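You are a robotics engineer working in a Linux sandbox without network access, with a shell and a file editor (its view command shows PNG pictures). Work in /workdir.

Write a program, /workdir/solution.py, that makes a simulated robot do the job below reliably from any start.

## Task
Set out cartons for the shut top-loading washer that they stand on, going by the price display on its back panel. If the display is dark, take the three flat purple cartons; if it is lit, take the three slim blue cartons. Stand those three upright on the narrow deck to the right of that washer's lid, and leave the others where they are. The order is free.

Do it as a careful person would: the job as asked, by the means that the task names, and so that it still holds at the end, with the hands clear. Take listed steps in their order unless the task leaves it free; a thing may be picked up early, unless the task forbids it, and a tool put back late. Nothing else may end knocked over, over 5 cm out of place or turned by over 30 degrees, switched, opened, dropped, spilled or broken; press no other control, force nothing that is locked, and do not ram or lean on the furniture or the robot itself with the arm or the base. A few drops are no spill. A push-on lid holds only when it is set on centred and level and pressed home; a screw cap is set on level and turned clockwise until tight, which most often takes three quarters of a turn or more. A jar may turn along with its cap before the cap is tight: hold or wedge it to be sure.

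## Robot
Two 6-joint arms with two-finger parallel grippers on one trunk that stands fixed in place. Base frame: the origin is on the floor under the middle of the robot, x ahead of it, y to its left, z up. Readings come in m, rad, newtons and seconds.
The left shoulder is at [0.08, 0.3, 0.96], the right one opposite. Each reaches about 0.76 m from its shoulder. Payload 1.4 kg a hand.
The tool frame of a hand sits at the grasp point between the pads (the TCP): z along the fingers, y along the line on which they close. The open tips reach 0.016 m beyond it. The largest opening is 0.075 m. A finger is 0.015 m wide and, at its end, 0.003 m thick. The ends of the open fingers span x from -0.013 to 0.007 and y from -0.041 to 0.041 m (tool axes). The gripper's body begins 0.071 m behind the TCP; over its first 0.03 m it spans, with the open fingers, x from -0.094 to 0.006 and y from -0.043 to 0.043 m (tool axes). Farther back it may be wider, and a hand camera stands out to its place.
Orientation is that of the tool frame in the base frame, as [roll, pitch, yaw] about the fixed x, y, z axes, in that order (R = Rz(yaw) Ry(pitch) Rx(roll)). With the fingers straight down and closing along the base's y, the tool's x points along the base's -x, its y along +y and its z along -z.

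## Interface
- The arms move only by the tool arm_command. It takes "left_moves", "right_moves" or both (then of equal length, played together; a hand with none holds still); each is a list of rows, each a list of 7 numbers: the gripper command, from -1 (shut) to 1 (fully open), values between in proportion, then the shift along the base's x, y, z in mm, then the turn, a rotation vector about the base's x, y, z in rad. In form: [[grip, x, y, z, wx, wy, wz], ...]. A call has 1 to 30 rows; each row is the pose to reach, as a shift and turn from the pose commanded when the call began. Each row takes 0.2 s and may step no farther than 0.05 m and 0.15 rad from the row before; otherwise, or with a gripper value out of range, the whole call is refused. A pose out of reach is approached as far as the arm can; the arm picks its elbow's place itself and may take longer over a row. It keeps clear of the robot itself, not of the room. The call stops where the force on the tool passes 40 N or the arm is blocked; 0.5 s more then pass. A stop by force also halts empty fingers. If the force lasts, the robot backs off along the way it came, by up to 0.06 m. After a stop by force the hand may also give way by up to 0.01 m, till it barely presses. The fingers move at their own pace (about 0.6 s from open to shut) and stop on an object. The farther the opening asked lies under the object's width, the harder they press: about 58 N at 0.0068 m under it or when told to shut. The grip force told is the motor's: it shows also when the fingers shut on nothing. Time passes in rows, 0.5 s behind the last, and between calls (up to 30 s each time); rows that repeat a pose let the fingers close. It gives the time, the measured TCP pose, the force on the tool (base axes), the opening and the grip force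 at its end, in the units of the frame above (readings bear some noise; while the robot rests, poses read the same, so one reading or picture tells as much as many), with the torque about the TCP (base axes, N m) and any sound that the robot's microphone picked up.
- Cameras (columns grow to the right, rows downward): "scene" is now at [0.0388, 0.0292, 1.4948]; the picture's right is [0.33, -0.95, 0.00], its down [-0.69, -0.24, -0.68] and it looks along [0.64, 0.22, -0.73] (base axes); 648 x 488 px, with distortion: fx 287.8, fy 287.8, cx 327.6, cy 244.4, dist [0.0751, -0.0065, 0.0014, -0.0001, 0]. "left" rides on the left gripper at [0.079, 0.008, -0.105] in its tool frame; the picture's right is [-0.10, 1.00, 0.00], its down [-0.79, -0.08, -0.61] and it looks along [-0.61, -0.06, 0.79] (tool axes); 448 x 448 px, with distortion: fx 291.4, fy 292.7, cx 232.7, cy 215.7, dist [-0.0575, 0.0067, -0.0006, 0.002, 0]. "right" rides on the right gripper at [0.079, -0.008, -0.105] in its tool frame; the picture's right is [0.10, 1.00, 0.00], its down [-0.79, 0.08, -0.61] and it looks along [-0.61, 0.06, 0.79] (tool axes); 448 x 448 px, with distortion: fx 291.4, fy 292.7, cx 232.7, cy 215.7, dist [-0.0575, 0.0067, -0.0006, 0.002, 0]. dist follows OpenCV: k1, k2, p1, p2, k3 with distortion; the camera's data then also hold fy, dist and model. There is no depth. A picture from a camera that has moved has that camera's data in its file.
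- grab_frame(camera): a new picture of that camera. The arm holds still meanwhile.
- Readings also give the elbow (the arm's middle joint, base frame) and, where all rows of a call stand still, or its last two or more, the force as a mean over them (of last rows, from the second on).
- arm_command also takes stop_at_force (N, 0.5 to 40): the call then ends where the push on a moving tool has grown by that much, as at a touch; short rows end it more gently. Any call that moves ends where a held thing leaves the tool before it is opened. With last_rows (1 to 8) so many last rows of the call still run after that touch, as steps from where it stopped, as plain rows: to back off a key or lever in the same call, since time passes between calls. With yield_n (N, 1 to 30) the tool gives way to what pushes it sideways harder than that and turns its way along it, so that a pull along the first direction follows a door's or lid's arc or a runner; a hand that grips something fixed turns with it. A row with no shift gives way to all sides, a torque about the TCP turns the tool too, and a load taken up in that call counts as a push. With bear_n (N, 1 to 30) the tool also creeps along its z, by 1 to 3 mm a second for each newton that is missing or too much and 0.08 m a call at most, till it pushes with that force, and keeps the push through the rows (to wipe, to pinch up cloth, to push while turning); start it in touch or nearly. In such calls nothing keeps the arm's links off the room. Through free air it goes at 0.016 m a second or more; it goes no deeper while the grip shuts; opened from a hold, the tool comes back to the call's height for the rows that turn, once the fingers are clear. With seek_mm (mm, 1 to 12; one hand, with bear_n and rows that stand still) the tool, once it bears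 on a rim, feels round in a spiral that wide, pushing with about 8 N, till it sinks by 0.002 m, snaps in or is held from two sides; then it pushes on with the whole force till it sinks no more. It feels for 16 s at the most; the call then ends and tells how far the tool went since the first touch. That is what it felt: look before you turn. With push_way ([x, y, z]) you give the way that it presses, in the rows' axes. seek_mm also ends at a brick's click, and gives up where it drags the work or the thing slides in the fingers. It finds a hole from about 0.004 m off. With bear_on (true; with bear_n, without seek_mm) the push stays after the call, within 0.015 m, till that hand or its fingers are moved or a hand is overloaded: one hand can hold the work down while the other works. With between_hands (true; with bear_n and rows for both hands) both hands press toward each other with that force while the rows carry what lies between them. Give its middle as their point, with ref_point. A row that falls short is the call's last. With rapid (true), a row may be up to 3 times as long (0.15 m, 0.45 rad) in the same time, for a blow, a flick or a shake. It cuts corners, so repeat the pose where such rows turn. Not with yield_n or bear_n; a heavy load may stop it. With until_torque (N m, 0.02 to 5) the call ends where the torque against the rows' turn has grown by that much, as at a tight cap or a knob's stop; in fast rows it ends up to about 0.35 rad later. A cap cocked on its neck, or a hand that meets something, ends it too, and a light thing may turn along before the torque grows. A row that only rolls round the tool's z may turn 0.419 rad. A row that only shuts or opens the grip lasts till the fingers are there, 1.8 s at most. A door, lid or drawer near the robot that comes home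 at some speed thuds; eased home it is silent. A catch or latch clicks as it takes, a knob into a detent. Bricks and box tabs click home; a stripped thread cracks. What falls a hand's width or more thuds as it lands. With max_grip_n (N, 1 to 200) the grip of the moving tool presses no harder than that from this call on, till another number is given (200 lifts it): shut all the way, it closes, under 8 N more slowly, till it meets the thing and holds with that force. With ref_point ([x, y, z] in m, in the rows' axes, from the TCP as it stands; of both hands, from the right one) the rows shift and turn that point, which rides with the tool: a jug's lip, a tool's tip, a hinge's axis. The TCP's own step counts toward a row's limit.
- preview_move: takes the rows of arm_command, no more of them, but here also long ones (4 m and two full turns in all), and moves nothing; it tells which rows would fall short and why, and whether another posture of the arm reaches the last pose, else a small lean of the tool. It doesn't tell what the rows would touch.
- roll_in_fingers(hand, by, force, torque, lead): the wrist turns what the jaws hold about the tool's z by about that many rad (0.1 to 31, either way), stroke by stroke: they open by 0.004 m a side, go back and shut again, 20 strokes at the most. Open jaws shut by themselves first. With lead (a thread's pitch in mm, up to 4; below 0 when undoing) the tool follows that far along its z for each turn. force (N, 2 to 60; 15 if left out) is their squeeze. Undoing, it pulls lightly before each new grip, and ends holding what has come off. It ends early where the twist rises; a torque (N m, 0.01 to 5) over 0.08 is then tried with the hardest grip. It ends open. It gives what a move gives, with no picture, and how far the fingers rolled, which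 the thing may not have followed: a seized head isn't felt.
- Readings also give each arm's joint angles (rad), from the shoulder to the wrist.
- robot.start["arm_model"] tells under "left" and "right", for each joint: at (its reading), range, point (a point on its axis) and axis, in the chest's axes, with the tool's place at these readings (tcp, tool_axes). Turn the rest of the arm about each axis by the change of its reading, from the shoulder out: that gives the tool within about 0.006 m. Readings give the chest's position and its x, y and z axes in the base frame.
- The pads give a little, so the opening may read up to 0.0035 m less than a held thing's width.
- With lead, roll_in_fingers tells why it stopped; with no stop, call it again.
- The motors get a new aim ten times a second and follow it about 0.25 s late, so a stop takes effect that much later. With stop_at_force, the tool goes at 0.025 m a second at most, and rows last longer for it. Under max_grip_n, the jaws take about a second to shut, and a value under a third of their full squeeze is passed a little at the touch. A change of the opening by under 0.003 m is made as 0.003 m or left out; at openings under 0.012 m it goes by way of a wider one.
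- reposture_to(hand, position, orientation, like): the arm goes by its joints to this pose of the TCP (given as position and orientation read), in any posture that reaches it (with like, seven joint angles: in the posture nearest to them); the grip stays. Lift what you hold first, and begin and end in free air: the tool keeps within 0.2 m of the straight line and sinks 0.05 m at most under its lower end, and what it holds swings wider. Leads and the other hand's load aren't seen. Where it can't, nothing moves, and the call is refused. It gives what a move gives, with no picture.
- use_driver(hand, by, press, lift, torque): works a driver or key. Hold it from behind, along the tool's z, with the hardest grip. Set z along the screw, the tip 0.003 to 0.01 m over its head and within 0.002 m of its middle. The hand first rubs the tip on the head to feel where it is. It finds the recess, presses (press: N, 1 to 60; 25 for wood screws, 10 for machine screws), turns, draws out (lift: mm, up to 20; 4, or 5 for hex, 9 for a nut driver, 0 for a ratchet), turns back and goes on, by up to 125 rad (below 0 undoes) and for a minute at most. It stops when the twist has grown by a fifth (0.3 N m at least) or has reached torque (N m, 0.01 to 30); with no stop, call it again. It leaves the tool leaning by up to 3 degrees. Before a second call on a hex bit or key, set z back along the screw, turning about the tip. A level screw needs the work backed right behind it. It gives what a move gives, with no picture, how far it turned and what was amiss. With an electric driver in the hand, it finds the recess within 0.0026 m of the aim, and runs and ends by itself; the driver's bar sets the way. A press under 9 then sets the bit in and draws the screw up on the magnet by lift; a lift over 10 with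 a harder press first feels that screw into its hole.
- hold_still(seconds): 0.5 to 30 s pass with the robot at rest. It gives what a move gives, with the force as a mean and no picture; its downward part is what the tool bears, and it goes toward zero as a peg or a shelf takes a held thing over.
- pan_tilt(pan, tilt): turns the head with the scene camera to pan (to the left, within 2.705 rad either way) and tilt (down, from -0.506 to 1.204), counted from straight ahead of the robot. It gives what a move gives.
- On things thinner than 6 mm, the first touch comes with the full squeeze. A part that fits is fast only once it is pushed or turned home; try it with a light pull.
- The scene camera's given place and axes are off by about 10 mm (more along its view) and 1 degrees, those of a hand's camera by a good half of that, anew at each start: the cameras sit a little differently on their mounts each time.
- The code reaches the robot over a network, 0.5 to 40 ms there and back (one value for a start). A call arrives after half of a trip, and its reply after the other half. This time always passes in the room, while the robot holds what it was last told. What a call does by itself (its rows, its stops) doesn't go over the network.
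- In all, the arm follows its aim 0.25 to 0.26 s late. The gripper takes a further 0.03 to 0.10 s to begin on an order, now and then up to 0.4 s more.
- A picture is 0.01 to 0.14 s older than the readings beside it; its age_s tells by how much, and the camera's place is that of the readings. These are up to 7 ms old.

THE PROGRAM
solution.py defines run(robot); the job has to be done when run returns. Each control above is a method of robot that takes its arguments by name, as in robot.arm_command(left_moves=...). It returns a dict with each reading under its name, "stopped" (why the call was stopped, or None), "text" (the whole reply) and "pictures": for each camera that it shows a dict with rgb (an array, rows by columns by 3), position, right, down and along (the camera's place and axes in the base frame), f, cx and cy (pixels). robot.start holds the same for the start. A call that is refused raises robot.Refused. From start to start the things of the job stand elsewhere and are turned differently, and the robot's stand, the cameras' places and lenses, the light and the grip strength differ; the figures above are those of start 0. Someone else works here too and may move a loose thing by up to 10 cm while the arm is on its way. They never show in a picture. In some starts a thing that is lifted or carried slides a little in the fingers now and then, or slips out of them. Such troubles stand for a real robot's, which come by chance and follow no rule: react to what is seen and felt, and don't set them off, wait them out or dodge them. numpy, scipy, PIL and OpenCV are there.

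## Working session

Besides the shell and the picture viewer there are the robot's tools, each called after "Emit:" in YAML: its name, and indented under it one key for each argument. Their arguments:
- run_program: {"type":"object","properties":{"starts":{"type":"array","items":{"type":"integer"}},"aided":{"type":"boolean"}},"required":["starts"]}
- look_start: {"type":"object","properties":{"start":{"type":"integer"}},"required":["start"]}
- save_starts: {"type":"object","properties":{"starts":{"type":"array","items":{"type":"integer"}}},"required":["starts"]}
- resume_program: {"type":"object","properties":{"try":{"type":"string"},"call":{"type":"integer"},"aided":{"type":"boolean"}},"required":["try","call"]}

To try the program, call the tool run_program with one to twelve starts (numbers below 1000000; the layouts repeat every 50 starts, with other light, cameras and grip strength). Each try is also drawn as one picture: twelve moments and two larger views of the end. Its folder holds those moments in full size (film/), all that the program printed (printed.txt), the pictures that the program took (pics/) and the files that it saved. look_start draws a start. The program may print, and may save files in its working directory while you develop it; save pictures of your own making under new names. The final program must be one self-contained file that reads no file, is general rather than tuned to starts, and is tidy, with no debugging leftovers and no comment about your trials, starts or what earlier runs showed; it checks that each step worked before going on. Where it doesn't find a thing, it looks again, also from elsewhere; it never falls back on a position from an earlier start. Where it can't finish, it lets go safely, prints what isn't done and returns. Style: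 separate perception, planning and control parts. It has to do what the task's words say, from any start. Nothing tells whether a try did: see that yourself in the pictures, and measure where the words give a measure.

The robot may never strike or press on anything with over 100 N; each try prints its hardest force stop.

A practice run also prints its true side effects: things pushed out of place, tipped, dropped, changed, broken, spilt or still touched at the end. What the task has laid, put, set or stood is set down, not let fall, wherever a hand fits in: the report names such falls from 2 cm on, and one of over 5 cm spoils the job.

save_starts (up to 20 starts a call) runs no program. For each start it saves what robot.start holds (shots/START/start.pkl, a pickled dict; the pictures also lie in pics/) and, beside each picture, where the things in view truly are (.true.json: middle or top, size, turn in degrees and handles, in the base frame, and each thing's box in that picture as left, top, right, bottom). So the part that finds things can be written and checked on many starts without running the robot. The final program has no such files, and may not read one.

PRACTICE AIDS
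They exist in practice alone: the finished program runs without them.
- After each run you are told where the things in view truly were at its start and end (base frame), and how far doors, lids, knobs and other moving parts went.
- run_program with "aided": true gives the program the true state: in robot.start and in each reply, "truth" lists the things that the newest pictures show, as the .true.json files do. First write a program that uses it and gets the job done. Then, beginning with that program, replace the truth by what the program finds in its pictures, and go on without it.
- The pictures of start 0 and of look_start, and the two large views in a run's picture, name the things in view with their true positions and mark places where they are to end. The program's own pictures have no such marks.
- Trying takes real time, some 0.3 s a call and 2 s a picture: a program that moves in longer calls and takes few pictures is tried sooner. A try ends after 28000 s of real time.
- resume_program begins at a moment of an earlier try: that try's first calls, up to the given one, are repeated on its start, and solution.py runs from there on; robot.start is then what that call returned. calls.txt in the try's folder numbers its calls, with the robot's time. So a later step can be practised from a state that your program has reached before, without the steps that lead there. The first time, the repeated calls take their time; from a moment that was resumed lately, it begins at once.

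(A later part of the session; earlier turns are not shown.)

```bash
cd /workdir && ls && wc -l src/*.py && cat src/a_geometry.py src/b_models.py
```

```text
build.sh
col.py
colstat.py
common.py
dbg.py
dbg2.py
ed.py
explore_base.py
fing.py
fing2.py
fric.py
fric2.py
geo.py
geo2.py
geo3.py
handerr.py
hull.py
kin.py
lib.py
looks.py
mos.py
pics
reach.py
runs
shots
solution.py
src
start0
summ.py
survey_t.py
t_chan.py
t_hand.py
t_load.py
t_plan.py
t_scene.py
t_why.py
tops.py
tr.sh
w
  153 src/a_geometry.py
  316 src/b_models.py
  438 src/c_perception.py
  283 src/d_planning.py
  144 src/e_control.py
  214 src/f_job.py
   77 src/z_dev.py
 1625 total
"""Stand the cartons that a washer's price display calls for on the deck beside its lid.

The program surveys the washer with the head camera, plans one carton's move at a time, guides
the hand by its own camera, and surveys again, until all three cartons are seen on the deck.
Its parts are geometry, the models of room and robot, perception, planning, control and the job.
Lengths are in m, angles in rad, and poses are 4 x 4 matrices in the base frame.
"""
import itertools
from dataclasses import dataclass, field, replace
from functools import cached_property

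import cv2
import numpy as np
from scipy.interpolate import BSpline
from scipy.ndimage import gaussian_filter1d, map_coordinates, maximum_filter1d
from scipy.spatial.transform import Rotation

# ======================================================================================
# Geometry
# ======================================================================================

UP = np.array([0.0, 0.0, 1.0])
CORNERS = np.array(list(itertools.product((-1.0, 1.0), repeat=3)))


def frame(position=(0, 0, 0), turn=(0, 0, 0)):
    """Poses from positions and rotation vectors."""
    position, turn = np.broadcast_arrays(np.asarray(position, float), np.asarray(turn, float))
    pose = np.zeros(position.shape[:-1] + (4, 4))
    matrices = Rotation.from_rotvec(np.array(turn).reshape(-1, 3)).as_matrix()
    pose[..., :3, :3] = matrices.reshape(position.shape + (3,))
    pose[..., :3, 3] = position
    pose[..., 3, 3] = 1
    return pose


def level_frame(place):
    """Upright poses from (x, y, z, heading)."""
    place = np.asarray(place, float)
    return frame(place[..., :3], place[..., 3:] * UP)


def pointing(dip):
    """Tool turn with the fingers along x, dipped by this angle, and the camera underneath."""
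    return frame(turn=np.multiply.outer(np.pi / 2 + np.asarray(dip), (0, 1, 0)))


def place_of(pose):
    """(x, y, z, heading) of a roughly upright pose."""
    return np.array([*pose[:3, 3], np.arctan2(pose[1, 0], pose[0, 0])])


def upright(pose, height):
    """A roughly upright pose, set straight and brought to this height."""
    x, y, _, heading = place_of(pose)
    return level_frame([x, y, height, heading])


def transform(pose, points):
    return points @ np.swapaxes(pose[..., :3, :3], -1, -2) + pose[..., None, :3, 3]


def relative(origin, pose):
    """The pose as seen from the frame `origin`."""
    return np.linalg.inv(origin) @ pose


def nudged(pose, change):
    """The pose shifted by change[:3] and turned about its own origin by change[3:]."""
    result = frame(turn=change[..., 3:]) @ pose
    result[..., :3, 3] = pose[..., :3, 3] + change[..., :3]
    return result


def difference(pose, other):
    """The change that nudges `other` into `pose`."""
    turn = Rotation.from_matrix(pose[:3, :3] @ other[:3, :3].T).as_rotvec()
    return np.concatenate([pose[:3, 3] - other[:3, 3], turn])


def distance(pose, other):
    return np.linalg.norm(pose[..., :3, 3] - other[..., :3, 3], axis=-1)


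def travel(poses):
    """How far a hand has gone at each of a series of poses, turning counted in."""
    shifts = distance(poses[1:], poses[:-1])
    turns = Rotation.from_matrix(relative(poses[:-1], poses[1:])[:, :3, :3]).magnitude()
    return np.concatenate([[0], np.cumsum(np.maximum(shifts, 0.35 * turns))])


def shifted(pose, shift):
    return frame(shift) @ pose


def straight(start, end):
    """Closely spaced poses from one pose to another."""
    return nudged(start, np.linspace(0, 1, 100)[:, None] * difference(end, start))


def unit(vectors):
    return vectors / np.maximum(np.linalg.norm(vectors, axis=-1, keepdims=True), 1e-12)


def wrapped(angle):
    return (angle + np.pi) % (2 * np.pi) - np.pi


def grid(*axes):
    """All combinations of the given values, one to a row."""
    return np.stack(np.meshgrid(*axes, indexing="ij"), -1).reshape(-1, len(axes)).astype(float)


def box_distance(local, half):
    """Signed distance of points, given in a box's own axes, from that box."""
    x, y, z = (np.abs(local[..., axis]) - half[axis] for axis in range(3))
    outside = np.sqrt(np.maximum(x, 0) ** 2 + np.maximum(y, 0) ** 2 + np.maximum(z, 0) ** 2)
    return outside + np.minimum(np.maximum(np.maximum(x, y), z), 0)


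def box_entry(half, pose, rays):
    """Where rays from the origin enter a box: in ray lengths (inf on a miss), and by which face."""
    eye = -pose[:3, 3] @ pose[:3, :3]
    rays = rays @ pose[:3, :3] + 1e-12
    near = (-np.sign(rays) * half - eye) / rays
    far = (np.sign(rays) * half - eye) / rays
    axis, depth = near.argmax(-1), near.max(-1)
    hit = (depth < far.min(-1)) & (depth > 0)
    return np.where(hit, depth, np.inf), 2 * axis + (eye[axis] < 0)


@dataclass(frozen=True, eq=False)
class Box:
    half: np.ndarray
    pose: np.ndarray

    def distance(self, points):
        return box_distance((points - self.pose[:3, 3]) @ self.pose[:3, :3], self.half)


def clearance(spheres, boxes):
    """Smallest gap between each set of spheres (x, y, z, radius) and the boxes."""
    gap = np.ones(spheres.shape[:-2])
    for box in boxes:
        gap = np.minimum(gap, (box.distance(spheres[..., :3]) - spheres[..., 3]).min(-1))
    return gap


def placed_spheres(pose, spheres):
    centres = transform(pose, spheres[:, :3])
    return np.concatenate([centres, np.broadcast_to(spheres[:, 3:], centres[..., :1].shape)], -1)


# ======================================================================================
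# Models: cartons, washer and robot
# ======================================================================================

BLUE, PURPLE, GREEN, LIGHT = range(4)  # the channels that a picture is split into


def edge(start, end, strong_side, channel, spacing):
    """Samples of a straight edge: point, direction, side where the channel is high, channel."""
    start, end = np.array(start, float), np.array(end, float)
    count = max(3, int(np.linalg.norm(end - start) / spacing))
    points = start + np.linspace(0.08, 0.92, count)[:, None] * (end - start)
    return np.hstack([points, np.tile([*unit(end - start), *strong_side, channel], (count, 1))])


@dataclass(frozen=True, eq=False)
class Kind:
    """A kind of carton. Its x is its length, the fingers close along its y, and its z is up."""
    name: str
    half: np.ndarray
    channel: int
    shades: tuple       # strength of its colour on the faces +x, -x, +y, -y, +z, -z
    grip_depths: tuple  # of the grasp point under its top: with the fingers nearly level, and otherwise
    openings: tuple     # of the fingers on the way in

    def edges(self, eye):
        """The edges across which the colour changes, as seen from `eye` in the carton's axes."""
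        axes, found = np.eye(3), []
        for (a, b), sign_a, sign_b in itertools.product(((0, 1), (0, 2), (1, 2)), (1, -1), (1, -1)):
            shade_a = self.shades[2 * a + (sign_a < 0)] * (sign_a * eye[a] > self.half[a])
            shade_b = self.shades[2 * b + (sign_b < 0)] * (sign_b * eye[b] > self.half[b])
            if abs(shade_a - shade_b) > 0.35:
                middle = (sign_a * axes[a] + sign_b * axes[b]) * self.half
                along = axes[3 - a - b] * self.half
                strong = -sign_b * axes[b] if shade_a > shade_b else -sign_a * axes[a]
                spacing = np.clip(0.012 * np.linalg.norm(eye), 0.0025, 0.006)
                found.append(edge(middle - along, middle + along, strong, self.channel, spacing))
        return np.vstack(found) if found else np.zeros((0, 10))

    @cached_property
    def holds(self):
        """Tool poses in the carton's axes: over either end, with the fingers dipped by various angles."""
        holds = []
        for dip in (10, 15, *range(20, 91, 10), *range(-90, -19, 10)):
            depth = np.interp(abs(dip), (10, 20), self.grip_depths)
            point = (np.sign(dip) * (0.025 - self.half[0]), 0, self.half[2] - depth)
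            holds.append(frame(point) @ pointing(np.radians(dip % 180)))
        return np.array(holds)

    @cached_property
    def spheres(self):
        """Spheres that stand in for the carton when clearances are measured."""
        radius = self.half.min()
        inner = self.half - radius
        body = np.unique(grid(np.linspace(-1, 1, 4), (-1, 1), (-1, 1)) * inner, axis=0)
        corners = CORNERS * (self.half - 0.004)
        return np.vstack([np.insert(body, 3, radius, 1), np.insert(corners, 3, 0.005, 1)])


SLIM_BLUE = Kind("slim blue", np.array([0.045, 0.0175, 0.065]), BLUE,
                 (0.82, 0.82, 0.0, 0.45, 0.82, 0.82), (0.025, 0.04), (0.075, 0.06))
FLAT_PURPLE = Kind("flat purple", np.array([0.045, 0.035, 0.013]), PURPLE,
                   (0.75, 0.75, 0.75, 0.75, 0.6, 0.6), (0.002, 0.002), (0.075,))
KINDS = (SLIM_BLUE, FLAT_PURPLE)
CARTONS_OF_A_KIND = 3


@dataclass(frozen=True, eq=False)
class Carton(Box):
    kind: Kind


@dataclass(frozen=True, eq=False)
class Washer:
    """A washer in its row. Its frame lies on the floor under the middle of its lid."""
    pose: np.ndarray

    PITCH = 0.6585                  # from one washer to the next
    TOP, LID_TOP = 0.908, 0.919
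    FRONT, BACK = -0.27, 0.285
    SEAMS = (0.300, -0.359)
    LID_HALF = np.array([0.181, 0.200])
    DECK_MIDDLE, DECK_HALF = np.array([-0.003, -0.277]), np.array([0.20, 0.06])
    PANEL_FOOT, PANEL_SLOPE = np.array([0.296, 0.0, 0.9312]), np.array([0.296, 0.0, 0.955])
    PANEL_SIDES, PANEL_HEIGHT = (0.2726, -0.3331), 0.142
    DISPLAY_SIDES, DISPLAY_HEIGHTS = (-0.195, -0.277), (0.095, 0.128)

    @classmethod
    def on_panel(cls, y, height):
        """Points of the sloping back panel, in the washer's frame."""
        return (cls.PANEL_FOOT + np.multiply.outer(height, cls.PANEL_SLOPE)
                + np.multiply.outer(y, (0, 1, 0)))

    @classmethod
    def edges(cls, eye):
        """Borders of the green panels, the seams between washers and, from above, the lids' rims."""
        found, slope, height = [], cls.PANEL_SLOPE, cls.PANEL_HEIGHT
        for shift in (cls.PITCH, 0, -cls.PITCH):
            left, right = np.add(cls.PANEL_SIDES, shift)
            borders = [((right, 0), (right, height), (0, 1, 0))]
            if shift > 0:
                left = right + 0.2  # the rest is behind that washer's lid when it stands open
            else:
                borders.append(((left, 0), (left, height), (0, -1, 0)))
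            borders += [((left, 0), (right, 0), slope), ((left, height), (right, height), -slope)]
            found += [edge(cls.on_panel(*a), cls.on_panel(*b), side, GREEN, 0.012)
                      for a, b, side in borders]
        for y, side in itertools.product(cls.SEAMS, (1, -1)):
            y += 0.0064 * side
            found.append(edge((cls.FRONT, y, 0.905), (cls.BACK, y, 0.905), (0, side, 0), LIGHT, 0.025))
        if eye[2] > cls.LID_TOP + 0.35:
            (x, y), z = cls.LID_HALF, cls.LID_TOP
            for shift in (0, -cls.PITCH):
                rims = (((-x, y), (x, y), (0, -1, 0)), ((-x, -y), (x, -y), (0, 1, 0)),
                        ((-x, y), (-x, -y), (1, 0, 0)))
                found += [edge((a[0], a[1] + shift, z), (b[0], b[1] + shift, z), side, LIGHT, 0.02)
                          for a, b, side in rims]
        return np.vstack(found)

    def _box(self, low, high):
        low, high = np.array(low), np.array(high)
        return Box((high - low) / 2, self.pose @ frame((low + high) / 2))

    def surfaces(self):
        """What cartons stand on: the tops of the washers and this one's lid."""
        return [self._box((self.FRONT, -1.5, 0), (0.5, 1.5, self.TOP)),
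                self._box((*-self.LID_HALF, 0), (*self.LID_HALF, self.LID_TOP))]

    def fittings(self):
        """What stands up from the washers: handles, back panels and the neighbours' lids."""
        return [self._box((-0.168, -0.068, 0), (-0.150, 0.068, 0.943)),
                self._box((-0.181, -0.2 - self.PITCH, 0), (0.181, 0.2 - self.PITCH, 0.943)),
                self._box((0.16, -0.2 + self.PITCH, 0), (0.3, 0.2 + self.PITCH, 1.3)),
                self._box((self.BACK, -1.5, 0), (0.5, 1.5, 2.0))]

    def room_for_cartons(self):
        """The space over lid and deck that standing cartons may take up."""
        return self._box((-0.2, -0.36, self.TOP), (0.22, 0.25, self.LID_TOP + 2 * SLIM_BLUE.half[2]))

    def local(self, points):
        return (points - self.pose[:3, 3]) @ self.pose[:3, :3]

    def support_height(self, points):
        on_lid = (np.abs(self.local(points)[..., :2]) <= self.LID_HALF).all(-1)
        return np.where(on_lid, self.LID_TOP, self.TOP)

    def supports(self, carton):
        """Whether a carton rests on the surface under its middle, without cutting into the lid."""
        base = carton.pose[2, 3] - carton.half[2]
        gap = clearance(placed_spheres(carton.pose, carton.kind.spheres), self.surfaces())
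        return abs(base - self.support_height(carton.pose[:3, 3])) < 0.003 and gap > -0.005

    def standing_places(self, kind, spots):
        """(x, y, z, heading) in the base frame of cartons that stand at the washer's own spots."""
        points = transform(self.pose, np.insert(spots[:, :2], 2, 0, 1))
        points[:, 2] = self.support_height(points) + kind.half[2]
        return np.column_stack([points, spots[:, 2] + place_of(self.pose)[3]])

    def margin(self, kind, poses, middle, half):
        """How far cartons' footprints keep inside a rectangle of the washer's top."""
        corners = self.local(transform(poses, CORNERS * kind.half))
        return (half - np.abs(corners[..., :2] - middle)).min((-1, -2))

    def deck_margin(self, kind, poses):
        return self.margin(kind, poses, self.DECK_MIDDLE, self.DECK_HALF)

    def lid_margin(self, kind, poses):
        return self.margin(kind, poses, 0, self.LID_HALF)


@dataclass(frozen=True, eq=False)
class Fingers:
    """The outline of a hand's two fingers, in tool axes."""
    opening: float

    def edges(self, _eye):
        found = []
        for side in (1, -1):
            outline = (((-0.0156, 0, 0.005), (-0.0571, 0.002, -0.045), (0, -side, 0)),
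                       ((0.006, 0.0069, -0.012), (0.005, 0.0231, -0.048), (0, side, 0)),
                       ((0.007, 0.0008, 0.016), (0.006, 0.0058, -0.006), (0, side, 0)),
                       ((0.0052, 0, 0.016), (0.0052, 0.002, 0.016), (1, 0, 0)))
            for start, end, outward in outline:
                start, end = ((np.add(p, (0, self.opening / 2, 0))) * (1, side, 1) for p in (start, end))
                found.append(edge(start, end, outward, LIGHT, 0.004))
        return np.vstack(found)


@dataclass(eq=False)
class Arm:
    """Kinematics and bulk of one arm; `side` is 1 for the left one and -1 for the right."""
    name: str
    side: int
    errors: np.ndarray = field(default_factory=lambda: np.zeros(9))  # of the 6 joints and the base's place

    UPPER_ARM, FOREARM, FOREARM_BEND = 0.264, 0.2522, 0.2402
    SHOULDER_OFFSET, WRIST, HAND, FINGER_OFFSET = 0.02, 0.074, 0.1666, 0.044
    LOWEST = np.array([-2.583, -1.536, 0.035, -1.536, 0.035, -2.059])
    HIGHEST = np.array([3.019, 2.059, 3.054, 1.536, 3.107, 2.059])
    FULL_OPENING = 0.075
    LIKELY_ERRORS = np.array([0.004, 0.005, 0.005, 0.04, 0.03, 0.04, 0.012, 0.008, 0.006])

    @property
    def base(self):
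        return np.array([0.06, 0.3 * self.side, 0.96]) + self.errors[6:]

    def as_read(self, joints):
        """The tool's poses as the robot reckons them from its joints."""
        return Arm(self.name, self.side).forward(joints)[0]

    def as_true(self, reading):
        """Where the tool truly is when the robot reads this pose."""
        return self.forward(Arm(self.name, self.side).solve(reading)[0])[0]

    def learn(self, reading, tool):
        """Changes the errors in the likeliest way that makes this reading stand for this pose."""
        steps = np.diag(self.LIKELY_ERRORS)
        for _ in range(2):
            now = self.as_true(reading)
            slopes = np.column_stack([difference(replace(self, errors=self.errors + 0.01 * step).as_true(reading), now)
                                      for step in steps]) / 0.01
            self.errors = self.errors + steps @ np.linalg.lstsq(slopes, difference(tool, now), rcond=None)[0]

    def solve(self, tool):
        """Joint angles for tool poses, and how much reach is left (negative: out of reach)."""
        x, z = tool[..., :3, 0], tool[..., :3, 2]
        wrist = tool[..., :3, 3] - self.HAND * z - self.FINGER_OFFSET * x - self.base
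        swing = np.arctan2(wrist[..., 1], wrist[..., 0])
        out = np.stack([np.cos(swing), np.sin(swing), 0 * swing], -1)
        pitch = np.pi / 2 + np.arctan2(-z[..., 2], (z * out).sum(-1))
        ahead = np.hypot(wrist[..., 0], wrist[..., 1]) - self.SHOULDER_OFFSET - self.WRIST * np.sin(pitch)
        above = wrist[..., 2] - self.WRIST * np.cos(pitch)
        span, a, b = np.hypot(ahead, above), self.UPPER_ARM, self.FOREARM
        bend = np.arccos(np.clip((span ** 2 - a ** 2 - b ** 2) / (2 * a * b), -1, 1))
        shoulder = np.arctan2(ahead, above) - np.arctan2(b * np.sin(bend), a + b * np.cos(bend))
        elbow = bend + self.FOREARM_BEND
        yaw = np.arcsin(np.clip((z * np.cross(UP, out)).sum(-1), -1, 1))
        under = out * np.cos(pitch)[..., None] - UP * np.sin(pitch)[..., None]
        roll = np.arctan2((x * np.cross(z, under)).sum(-1), (x * under).sum(-1))
        joints = np.stack([-self.side * swing, shoulder, elbow, pitch - shoulder - elbow,
                           np.pi / 2 + self.side * yaw, -self.side * roll], -1)
        return joints - self.errors[:6], a + b - span

    def reach_left(self, joints):
        a, b, bend = self.UPPER_ARM, self.FOREARM, joints[..., 2] + self.errors[2] - self.FOREARM_BEND
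        return np.sign(bend) * (a + b - np.sqrt(a * a + b * b + 2 * a * b * np.cos(bend)))

    def joint_room(self, joints):
        return np.minimum(joints - self.LOWEST, self.HIGHEST - joints).min(-1)

    def forward(self, joints):
        """Tool poses for joint angles, and spheres that cover the links."""
        swing, shoulder, elbow, wrist, yaw, roll = np.moveaxis(joints + self.errors[:6], -1, 0)[..., None]
        swing, yaw, roll = -self.side * swing, self.side * (yaw - np.pi / 2), -self.side * roll
        out = np.concatenate([np.cos(swing), np.sin(swing), 0 * swing], -1)

        def way(pitch):
            return out * np.sin(pitch) + UP * np.cos(pitch)

        pitch = shoulder + elbow + wrist
        at_shoulder = self.base + self.SHOULDER_OFFSET * out
        at_elbow = at_shoulder + self.UPPER_ARM * way(shoulder)
        at_wrist = at_elbow + self.FOREARM * way(shoulder + elbow - self.FOREARM_BEND)
        at_hand = at_wrist + self.WRIST * way(pitch)
        z = way(pitch) * np.cos(yaw) + np.cross(UP, out) * np.sin(yaw)
        under = way(pitch + np.pi / 2)
        x = under * np.cos(roll) + np.cross(z, under) * np.sin(roll)
        tool = frame(at_hand + self.HAND * z + self.FINGER_OFFSET * x)
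        tool[..., :3, :3] = np.stack([x, np.cross(z, x), z], -1)
        centres = np.stack([at_elbow + share * (at_wrist - at_elbow) for share in np.linspace(0, 1, 6)]
                           + [at_hand, at_hand - 0.07 * under], -2)
        radii = np.array([0.055, 0.05, 0.047, 0.045, 0.043, 0.043, 0.036, 0.042])
        links = np.concatenate([centres, np.broadcast_to(radii[:, None], centres[..., :1].shape)], -1)
        return tool, links

    def hand_spheres(self, opening):
        """Spheres that cover fingers, gripper body and camera, in tool axes."""
        spheres = []
        sections = ((0.014, 0.003, -0.013, 3), (0.002, 0.005, -0.018, 3), (-0.012, 0.009, -0.028, 3),
                    (-0.027, 0.015, -0.042, 3), (-0.043, 0.021, -0.062, 3), (-0.06, 0.027, -0.094, 4))
        for (z, thickness, back, count), side in itertools.product(sections, (1, -1)):
            radius = thickness / 2
            spheres += [(x, side * (opening / 2 + radius), z, radius)
                        for x in np.linspace(0.007 - radius, back + radius, count)]
        spheres += [(x, y, -0.088, 0.02) for x, y in grid((-0.076, -0.044, -0.012), (-0.03, 0, 0.03))]
        spheres.append((-0.044, 0, -0.125, 0.034))
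        spheres += [(x, 0.005 * self.side, -0.122, 0.008) for x in (0.0, 0.018, 0.036, 0.054)]
        spheres.append((0.085, 0.008 * self.side, -0.117, 0.019))
        return np.array(spheres)

    def spheres(self, joints, opening):
        """Spheres that cover the whole arm at these joint angles."""
        tool, links = self.forward(joints)
        return np.concatenate([placed_spheres(tool, self.hand_spheres(opening)), links], -2)


@dataclass(frozen=True, eq=False)
class Scene:
    """The washer with what was seen on it."""
    washer: Washer
    cartons: list
    unseen: list  # boxes over the places where a flat carton might lie hidden

    def of_kind(self, kind):
        return [carton for carton in self.cartons if carton.kind is kind]

    def with_moved(self, carton, pose):
        return replace(self, cartons=[*self.without(carton).cartons, replace(carton, pose=pose)])

    def without(self, *cartons):
        return replace(self, cartons=[carton for carton in self.cartons if carton not in cartons])

    def obstacles(self):
        return [*self.washer.fittings(), *self.cartons]
```

```bash
cd /workdir && cat src/c_perception.py
```

```text
# ======================================================================================
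# Perception
# ======================================================================================

EDGE_STEP = 0.12  # least change of a channel, over two pixels, that counts as an edge


class Picture:
    """A camera's picture, split into white-balanced channels, with the camera's model."""

    def __init__(self, data, close_up=False):
        self.pose = frame(data["position"])
        self.pose[:3, :3] = Rotation.from_matrix(
            np.column_stack([data["right"], data["down"], data["along"]])).as_matrix()
        self.focal = np.array([data["f"], data.get("fy", data["f"])])
        self.centre = np.array([data["cx"], data["cy"]])
        self.distortion = np.array(data.get("dist", np.zeros(5)), float)
        rgb = cv2.GaussianBlur(np.asarray(data["rgb"], np.float32), (0, 0), 0.7)
        self.size = np.array(rgb.shape[1::-1])
        red, green, blue = np.moveaxis(rgb / self._white(rgb), -1, 0)
        self.value = np.maximum(np.maximum(red, green), blue)
        blueness = np.minimum(blue - red - 1.5 * np.maximum(red - green, 0), 3 * (blue - green))
        purpleness = np.minimum(blue - green, 0.5 * blue + 2 * red - 2.5 * green)
        greenness = np.minimum(green - red, 2 * green - red - blue)
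        self.hues = np.clip(1.3 * blueness, 0, 1.2), np.clip(4 * purpleness, 0, 1)
        self.channels = np.stack([*self.hues, np.clip(2 * greenness, 0, 0.8), np.log(self.value + 0.3)])
        if close_up:  # in the hand's shade a blue carton shows by its saturation and its lack of red
            self.channels[BLUE] = np.clip(1.2 * blueness / (self.value + 0.2), 0, 0.8) - 0.45 * np.log(red + 0.05)

    @staticmethod
    def _white(rgb):
        """The colour of the washers' enamel: the commonest among the bright, pale pixels."""
        pixels = rgb[::3, ::3].reshape(-1, 3) + 1
        white = np.full(3, max(np.percentile(pixels.min(1), 75), 30))
        for tolerance in (0.25, 0.12, 0.08):
            ratio = pixels / white
            pale = (np.ptp(ratio, axis=1) < tolerance * ratio.mean(1)) & (ratio.mean(1) > 0.6)
            if pale.sum() > 100:
                white = np.median(pixels[pale], axis=0)
        return white.astype(np.float32)

    def colour(self, kind):
        """How strongly each pixel has a kind's colour, in light or shade, with small print closed over."""
        strength = self.hues[kind.channel] * 1.2 / (self.value + 0.5)
        return cv2.morphologyEx(np.minimum(strength, 1), cv2.MORPH_CLOSE, np.ones((3, 3)))

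    def project(self, points):
        """Pixels of points given in the camera's axes; those well out of view land outside."""
        flat = np.clip(points[..., :2] / np.maximum(points[..., 2:], 1e-3), -1.8, 1.8)
        x, y = flat[..., 0], flat[..., 1]
        k1, k2, p1, p2, k3 = self.distortion
        r2 = x * x + y * y
        radial = 1 + r2 * (k1 + r2 * (k2 + r2 * k3))
        bent = np.stack([x * radial + 2 * p1 * x * y + p2 * (r2 + 2 * x * x),
                         y * radial + 2 * p2 * x * y + p1 * (r2 + 2 * y * y)], -1)
        return np.where(points[..., 2:] > 0.01, bent * self.focal + self.centre, -1e4)

    def corners(self, box):
        return self.project(transform(relative(self.pose, box.pose), CORNERS * box.half))

    def rays(self, pixels):
        matrix = np.eye(3)
        matrix[(0, 1), (0, 1)], matrix[:2, 2] = self.focal, self.centre
        flat = cv2.undistortPoints(pixels.reshape(-1, 1, 2).astype(float), matrix, self.distortion)
        return np.insert(flat.reshape(-1, 2), 2, 1, 1)

    def shows(self, pixels, border=4):
        return ((pixels >= border) & (pixels < self.size - border)).all(-1)

    def sample(self, image, points):
        """Values of one of the picture's images at points in camera axes; 0 out of view."""
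        pixels = self.project(points)
        return map_coordinates(image, [pixels[..., 1], pixels[..., 0]], order=1)

    def edge_profiles(self, channels, pixels, normals, offsets):
        """The rise of each sample's channel along its normal, at the offsets from its pixel."""
        rises = np.zeros((len(pixels), len(offsets)))
        for channel in np.unique(channels):
            chosen = channels == channel
            lines = pixels[chosen, None] + offsets[:, None] * normals[chosen, None]
            after, before = (map_coordinates(self.channels[channel], (lines + step).T[::-1], order=1,
                                             cval=np.nan).T
                             for step in (normals[chosen, None], -normals[chosen, None]))
            rises[chosen] = np.nan_to_num(after - before)
        return rises


def behind_spheres(points, spheres):
    """Which points, in camera axes, are hidden by spheres given in the same axes."""
    ranges = np.linalg.norm(points, axis=-1, keepdims=True)
    along = (points / ranges) @ spheres[:, :3].T
    misses = (spheres[:, :3] ** 2).sum(1) - along ** 2
    return ((along > 0.03) & (along < ranges) & (misses < spheres[:, 3] ** 2)).any(-1)


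def visible_edges(picture, bodies, poses, screen):
    """Edge samples of the bodies that neither a carton nor the spheres of `screen` hide."""
    parts = [body.edges(-pose[:3, 3] @ pose[:3, :3]) for body, pose in zip(bodies, poses)]
    owners = np.repeat(np.arange(len(parts)), [len(part) for part in parts])
    samples = np.vstack(parts)
    points = transform(poses[owners], samples[:, None, :3])[:, 0]
    seen = picture.shows(picture.project(points))
    for index, body in enumerate(bodies):
        if isinstance(body, Kind):
            seen &= (owners == index) | (box_entry(body.half + 0.002, poses[index], points)[0] > 1)
    if screen is not None:
        seen &= ~behind_spheres(points, screen)
    return samples[seen], owners[seen]


def best_shift(rises, offsets, slopes):
    """Coarse search for the parameters (in sigmas) that put most samples on an edge at once."""
    random = np.random.default_rng(0)
    count, freedoms = slopes.shape
    strength = np.clip(rises / (2 * EDGE_STEP) - 0.25, 0, 1)
    guesses = random.normal(size=(4000, freedoms)) * random.uniform(0.2, 1.5, (4000, 1))
    for width in offsets[-1] * np.array([0.16, 0.1, 0.06, 0.03]) + 0.7:
        blurred = gaussian_filter1d(maximum_filter1d(strength, int(2 * width), axis=1), width / 2, axis=1)
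        columns = np.clip(np.rint(guesses @ slopes.T - offsets[0]).astype(int), 0, len(offsets) - 1)
        scores = blurred[np.arange(count), columns].sum(1) - 0.004 * count * (guesses ** 2).sum(1)
        best = guesses[np.argsort(-scores)[:50]]
        spread = np.linalg.inv(slopes.T @ slopes * freedoms / (count * width ** 2) + 4 * np.eye(freedoms))
        guesses = np.vstack([best, np.repeat(best, 40, 0) + random.multivariate_normal(
            np.zeros(freedoms), spread, 2000, method="cholesky")])
    return best[0]


@dataclass
class Fit:
    values: np.ndarray    # the parameters found
    visible: np.ndarray   # edge samples in view, for each body
    matched: np.ndarray   # those of them that lie on an edge of the picture

    def confirms(self, bodies, samples, share):
        return self.matched[bodies].sum() >= max(samples, share * self.visible[bodies].sum())


def fit_edges(picture, bodies, poses_at, sigmas, search=0, screen=None):
    """Finds the parameters for which the bodies' edges lie on the picture's.

    `poses_at(values)` gives the bodies' poses in camera axes, `sigmas` how far the values are
    expected to lie from zero, and `search` how many pixels off the edges may be to begin with.
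    """
    sigmas = np.asarray(sigmas, float)
    state = np.zeros(len(sigmas))
    for stage, span in enumerate([search] * bool(search) + [4, 3, 2.5, 2]):
        poses = np.array(poses_at(state * sigmas))
        samples, owners = visible_edges(picture, bodies, poses, screen)
        matched = np.zeros(len(samples), bool)
        if len(samples) < 6:
            break

        def pixels_of(points, at):
            return picture.project(transform(np.asarray(at)[owners], points[:, None])[:, 0])

        points = samples[:, :3]
        pixels = pixels_of(points, poses)
        normals = unit(pixels_of(points + 0.001 * samples[:, 3:6], poses) - pixels)[:, ::-1] * (-1, 1)
        inward = pixels_of(points + 0.001 * samples[:, 6:9], poses) - pixels
        normals *= np.sign((inward * normals).sum(1))[:, None]
        slopes = np.column_stack([
            ((pixels_of(points, poses_at((state + 0.01 * step) * sigmas)) - pixels) * normals).sum(1) / 0.01
            for step in np.eye(len(state))])
        coarse = search and stage == 0
        offsets = np.arange(-span, span + 0.1, 1 if coarse else 0.5)
        rises = picture.edge_profiles(samples[:, 9].astype(int), pixels, normals, offsets)
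        if coarse:
            state = best_shift(rises, offsets, slopes)
            continue
        peaks = rises[:, 1:-1].argmax(1) + 1
        before, top, after = (rises[np.arange(len(peaks)), peaks + step] for step in (-1, 0, 1))
        found = (top > EDGE_STEP) & (top >= before) & (top >= after)
        misses = offsets[peaks] + 0.25 * (before - after) / np.minimum(before - 2 * top + after, -1e-6)
        misses, step = np.where(found, misses, 0), np.zeros(len(state))
        for _ in range(4):
            weights = found / (1 + ((misses - slopes @ step) * 3 / span) ** 2)
            step = np.linalg.solve(slopes.T @ (slopes * weights[:, None]) + np.eye(len(state)),
                                   slopes.T @ (weights * misses) - state)
        state = state + step
        matched = found & (np.abs(misses - slopes @ step) < 1.3)
    return Fit(state * sigmas, np.bincount(owners, minlength=len(bodies)),
               np.bincount(owners[matched], minlength=len(bodies)))


def washer_guesses(picture, count=4):
    """Rough (x, y, z, heading) of washers that have a green panel and cartons on the lid."""
    places = grid(np.arange(0.35, 0.95, 0.015), np.arange(-0.7, 0.7, 0.015), (-0.02, 0, 0.02),
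                  np.radians(np.arange(-24, 25, 6)))
    in_camera = relative(picture.pose, level_frame(places))
    left, right = Washer.PANEL_SIDES
    across, top = np.linspace(left - 0.02, right + 0.02, 6), Washer.PANEL_HEIGHT
    heights = np.linspace(0.02, top - 0.02, 4)
    inside = np.vstack([grid(across, (0.015, top - 0.012)), grid((left - 0.012, right + 0.012), heights)])
    outside = np.vstack([grid(across, (-0.015, top + 0.012)), grid((left + 0.022, right - 0.022), heights)])
    green = cv2.GaussianBlur(np.minimum(picture.channels[GREEN], 0.4), (0, 0), 1.5)
    within, around = (picture.sample(green, transform(in_camera, Washer.on_panel(*points.T))).mean(1)
                      for points in (inside, outside))
    best = np.argsort(around - within)[:1500]
    over_lid = grid(np.linspace(-0.16, 0.18, 12), np.linspace(-0.2, 0.2, 14), (0.95,))
    cartons = np.max([picture.colour(kind) for kind in KINDS], axis=0) > 0.45
    covered = picture.sample(cartons.astype(np.float32), transform(in_camera[best], over_lid)).mean(1)
    places, scores = places[best] * (1, 1, 0, 1), (within - around)[best] * np.minimum(covered, 0.04)
    guesses = []
    while len(guesses) < count and scores.max() > 0:
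        guesses.append(places[scores.argmax()])
        scores[np.linalg.norm(places[:, :2] - guesses[-1][:2], axis=1) < 0.04] = 0
    return guesses


def locate_washer(picture):
    """The washer and the head camera's true pose, or None if the washer is not clearly seen."""
    def fitted(place, heading_sigma):
        def poses_at(values):
            washer = level_frame(place + np.insert(values[6:], 2, 0))
            return [relative(nudged(picture.pose, values[:6]), washer)]

        sigmas = [0.009, 0.005, 0.009, 0.01, 0.01, 0.01, 0.025, 0.02, heading_sigma]
        fit = fit_edges(picture, [Washer], poses_at, sigmas, search=16)
        return place + np.insert(fit.values[6:], 2, 0), fit

    for guess in washer_guesses(picture):
        found, result = fitted(guess, 0.05)
        if abs(found[3]) < 0.045:  # square to the robot, within what the camera's mount leaves open
            found, result = fitted(found * (1, 1, 1, 0), 1e-4)
        if result.confirms(0, 150, 0.65):
            return Washer(level_frame(found)), nudged(picture.pose, result.values[:6])
    return None


def display_is_lit(picture, washer):
    """Whether bright digits show in the display's dark window; None if it isn't in view."""
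    (left, right), (low, high) = Washer.DISPLAY_SIDES, Washer.DISPLAY_HEIGHTS
    window = grid(np.linspace(left - 0.004, right + 0.004, 40), np.linspace(low + 0.004, high - 0.004, 12))
    surround = grid((left + 0.012, right - 0.012), np.linspace(low, high, 5))
    window, surround = (transform(relative(picture.pose, washer.pose), Washer.on_panel(*points.T))
                        for points in (window, surround))
    if np.percentile(picture.sample(picture.channels[GREEN], surround), 20) < 0.2:
        return None
    panel = np.median(picture.sample(picture.value, surround))
    return bool(np.percentile(picture.sample(picture.value, window), 85) > 0.8 * panel)


def carton_guesses(picture, washer, kind, colour, others, count=12):
    """The places where a standing carton would explain most of the colour seen."""
    spots = grid(np.arange(Washer.FRONT, Washer.BACK, 0.006), np.arange(-0.5, 0.36, 0.006), (0,))
    places = washer.standing_places(kind, spots)
    tops = transform(np.linalg.inv(picture.pose), places[:, :3] + kind.half * UP)
    reach = int(1.5 * kind.half[1] * picture.focal[0] / tops[:, 2].mean()) | 1
    places = places[picture.sample(cv2.dilate(colour, np.ones((reach, reach))), tops) > 0.6 * kind.shades[4]]
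    colour = colour.copy()
    for other in others:
        cv2.fillConvexPoly(colour, cv2.convexHull(np.rint(picture.corners(other)).astype(np.int32)), np.nan)
    places = (places[:, None] + grid((0,), (0,), (0,), np.radians(np.arange(0, 360, 10)))).reshape(-1, 4)
    if not len(places):
        return []
    in_camera = relative(picture.pose, level_frame(places))
    eyes = -np.einsum("ni,nij->nj", in_camera[:, :3, 3], in_camera[:, :3, :3])
    scores = np.zeros(len(places))
    for face, shade in enumerate(kind.shades[:5]):
        axis, sign = face // 2, 1 - 2 * (face % 2)
        spans = [np.linspace(-0.85, 0.85, 2 + int(half / 0.016)) for half in kind.half]
        spans[axis] = (sign,)
        area = (sign * eyes[:, axis] - kind.half[axis]) / kind.half[axis]
        facing = area > 0
        seen = picture.sample(colour, transform(in_camera[facing], grid(*spans) * kind.half))
        gains = np.nan_to_num(np.minimum(seen, shade) ** 2 - 0.6 * (seen - shade) ** 2)
        scores[facing] += area[facing] * gains.mean(1)
    guesses = []
    while len(guesses) < count and scores.max() > 0:
        best = places[scores.argmax()]
        guesses.append(best)
        apart = np.linalg.norm(places[:, :2] - best[:2], axis=1)
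        scores[(apart < 0.016) & (np.abs(wrapped(places[:, 3] - best[3])) < 0.4)] = 0
        scores[apart < 0.05] *= 0.75
    return guesses


def slid(cartons, values):
    """The poses of standing cartons, each moved by its three values: along x, along y and about z."""
    changes = np.insert(values.reshape(-1, 3), [2, 2, 2], 0, axis=1)
    return nudged(np.array([carton.pose for carton in cartons]).reshape(-1, 4, 4), changes)


def refine_cartons(picture, cartons, others=()):
    """The standing cartons with place and heading fitted to the picture's edges, and the fit."""
    def poses_at(values):
        return relative(picture.pose, np.array([*slid(cartons, values), *(other.pose for other in others)]))

    fit = fit_edges(picture, [carton.kind for carton in (*cartons, *others)], poses_at,
                    [0.01, 0.01, 0.2] * len(cartons))
    return [replace(carton, pose=pose) for carton, pose in zip(cartons, slid(cartons, fit.values))], fit


def best_explanation(picture, kind, colour, expected, candidates, others):
    """The cartons which, drawn with the others, are most like the picture.

    A candidate has to earn its place by what it explains; an expected one stays unless it is contradicted.
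    """
    outline = np.vstack([picture.corners(carton) for carton in (*expected, *candidates)])
    outline = np.clip(outline, 0, picture.size - 1).astype(int)
    stride = 1 + np.ptp(outline, axis=0).max() // 250
    pixels = grid(*(range(low, high + 1, stride) for low, high in zip(outline.min(0), outline.max(0)))).astype(int)
    rays, seen = picture.rays(pixels), colour[pixels[:, 1], pixels[:, 0]]

    def drawn(carton):
        depth, face = box_entry(carton.half, relative(picture.pose, carton.pose), rays)
        covered = np.flatnonzero(np.isfinite(depth))
        shade = np.array(kind.shades)[face[covered]] * (carton.kind is kind)
        return covered, depth[covered], (seen[covered] - shade) ** 2

    def price(carton):
        scale = picture.focal[0] / (stride * distance(picture.pose, carton.pose))
        return 4 * kind.half[0] * kind.half[1] * (scale * kind.shades[4]) ** 2 * (-0.05 if carton in expected else 0.1)

    layers = {carton: drawn(carton) for carton in (*expected, *candidates, *others)}

    def misfit(chosen):
        nearest, errors = np.full(len(rays), np.inf), seen ** 2
        for covered, depth, error in (layers[carton] for carton in (*chosen, *others)):
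            front = depth < nearest[covered]
            nearest[covered[front]], errors[covered[front]] = depth[front], error[front]
        return errors.sum() + sum(map(price, chosen))

    def completed(kept):
        """These cartons with the one more that suits them best, if any does."""
        fitting = [carton for carton in (*expected, *candidates)
                   if clearance(placed_spheres(carton.pose, kind.spheres), (*kept, *others)) > -0.006]
        return min([kept, *(kept + [carton] for carton in fitting)], key=misfit)

    def improved(chosen):
        for _ in range(2 * CARTONS_OF_A_KIND):
            chosen = completed(chosen[1:])
            chosen = completed(chosen) if len(chosen) < CARTONS_OF_A_KIND else chosen
        return chosen

    return sorted(min(improved([]), improved(list(expected)), key=misfit), key=lambda carton: carton.pose[1, 3])


def find_cartons(picture, washer, kind, expected=(), others=()):
    """The cartons of one kind that stand on the washer; `others` may hide parts of them."""
    colour = picture.colour(kind)
    expected = refine_cartons(picture, expected, others)[0] if expected else []
    candidates, chosen = [], []
    for turn in range(CARTONS_OF_A_KIND + 2):  # look for one more, or for one anew, given the rest
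        given = [*others, *(chosen if len(chosen) < CARTONS_OF_A_KIND else np.roll(chosen, turn)[1:])]
        for place in carton_guesses(picture, washer, kind, colour, given):
            refined, _ = refine_cartons(picture, [Carton(kind.half, level_frame(place), kind)], given)
            candidates += filter(washer.supports, refined)
        if candidates or expected:
            chosen = best_explanation(picture, kind, colour, expected, candidates, others)
    if not chosen:
        return []
    cartons, fit = refine_cartons(picture, chosen, others)
    return [carton for index, carton in enumerate(cartons)
            if fit.confirms(index, 0 if chosen[index] in expected else 12, 0.3)]


def calibrate_mount(picture, tool, opening):
    """The hand camera's true pose in tool axes, from the fingers' outline; None if unclear."""
    given = relative(tool, picture.pose)
    fit = fit_edges(picture, [Fingers(opening)], lambda values: [np.linalg.inv(nudged(given, values))],
                    [0.005, 0.004, 0.006, 0.005, 0.005, 0.005], search=40)
    return nudged(given, fit.values) if fit.confirms(0, 35, 0.45) else None


def hidden_places(eye, cartons):
    """Boxes as high as a flat carton over the part of the lid that each tall one hides from the eye."""
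    boxes = []
    for carton in cartons:
        away = (carton.pose[:3, 3] - eye) * (1, 1, 0)
        length = np.linalg.norm(away) * 2 * carton.half[2] / (eye[2] - carton.pose[2, 3] - carton.half[2])
        middle = carton.pose[:2, 3] + unit(away)[:2] * (length / 2 + 0.035)
        boxes.append(Box(np.array([length / 2, 0.065, 2 * FLAT_PURPLE.half[2]]),
                         level_frame([*middle, Washer.LID_TOP, np.arctan2(away[1], away[0])])))
    return boxes


def has_changed(picture, earlier, washer, screen):
    """Whether a carton's colour has come or gone over the washer, other than behind the spheres."""
    change = np.max([np.abs(picture.colour(kind) - earlier.colour(kind)) for kind in KINDS], axis=0)
    pixels = np.argwhere(cv2.erode(change, np.ones((3, 3))) > 0.4)[:, ::-1]
    if not len(pixels):
        return False
    rays, room = picture.rays(pixels), washer.room_for_cartons()
    over_washer = np.isfinite(box_entry(room.half, relative(picture.pose, room.pose), rays)[0])
    screen = placed_spheres(np.linalg.inv(picture.pose), screen + (0, 0, 0, 0.025))
    return (over_washer & ~behind_spheres(2 * rays, screen)).sum() > 30


def locate_load(picture, mount, screen, kind, hold):
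    """The tool's pose in the axes of the held carton, which may have slid from `hold`; None if it isn't seen."""
    def fitted(slide):
        def hold_at(values):
            return nudged(shifted(hold, slide * UP), values)

        fit = fit_edges(picture, [kind], lambda values: [np.linalg.inv(hold_at(values) @ mount)],
                        [0.008, 0.002, 0.005, 0.02, 0.12, 0.05], 16, screen)
        return hold_at(fit.values), fit, fit.matched[0] - 4 * (slide != 0) - 50 * abs(slide)

    found, result, _ = max(map(fitted, 0.006 * np.arange(-1, 7)), key=lambda option: option[2])
    return found if result.confirms(0, 20, 0.45) else None


@dataclass
class Sighting:
    """What a hand's camera tells."""
    tool: np.ndarray   # the tool's true pose, or None if the surroundings were not recognised
    cartons: dict      # the pose of each standing carton that was recognised
    hold: np.ndarray   # the tool in the axes of the held carton, or None if none was recognised


def locate_hand(picture, tool, mount, screen, scene, doubt, held=None):
    """Fits the tool's true pose, and the cartons' poses, to a picture of the hand's camera.

    `screen` holds the hand's own spheres, `doubt` says how far (m, rad) the tool may be from the
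    given pose, and `held` is the carton in the fingers, with its pose in tool axes.
    """
    screen = placed_spheres(np.linalg.inv(mount), screen)
    bodies, load, hold = [Washer, *(carton.kind for carton in scene.cartons)], [], None
    if held:
        hold = locate_load(picture, mount, screen, held.kind, np.linalg.inv(held.pose))
        bodies.append(held.kind)
        load.append(relative(mount, held.pose if hold is None else np.linalg.inv(hold)))

    def poses_at(values):
        poses = np.array([scene.washer.pose, *slid(scene.cartons, values[6:])])
        return [*relative(nudged(tool, values[:6]) @ mount, poses), *load]

    sigmas = [*np.repeat(doubt, 3), *[0.003, 0.003, 0.06] * len(scene.cartons)]
    search = round(2.5 * picture.focal[0] * np.hypot(doubt[0] / 0.15, doubt[1]))
    fit = fit_edges(picture, bodies, poses_at, sigmas, search, screen)
    poses = slid(scene.cartons, fit.values[6:])
    return Sighting(
        nudged(tool, fit.values[:6]) if fit.confirms(slice(1 + len(scene.cartons)), 40, 0.45) else None,
        {carton: poses[index] for index, carton in enumerate(scene.cartons) if fit.confirms(1 + index, 20, 0.45)},
        hold)
```

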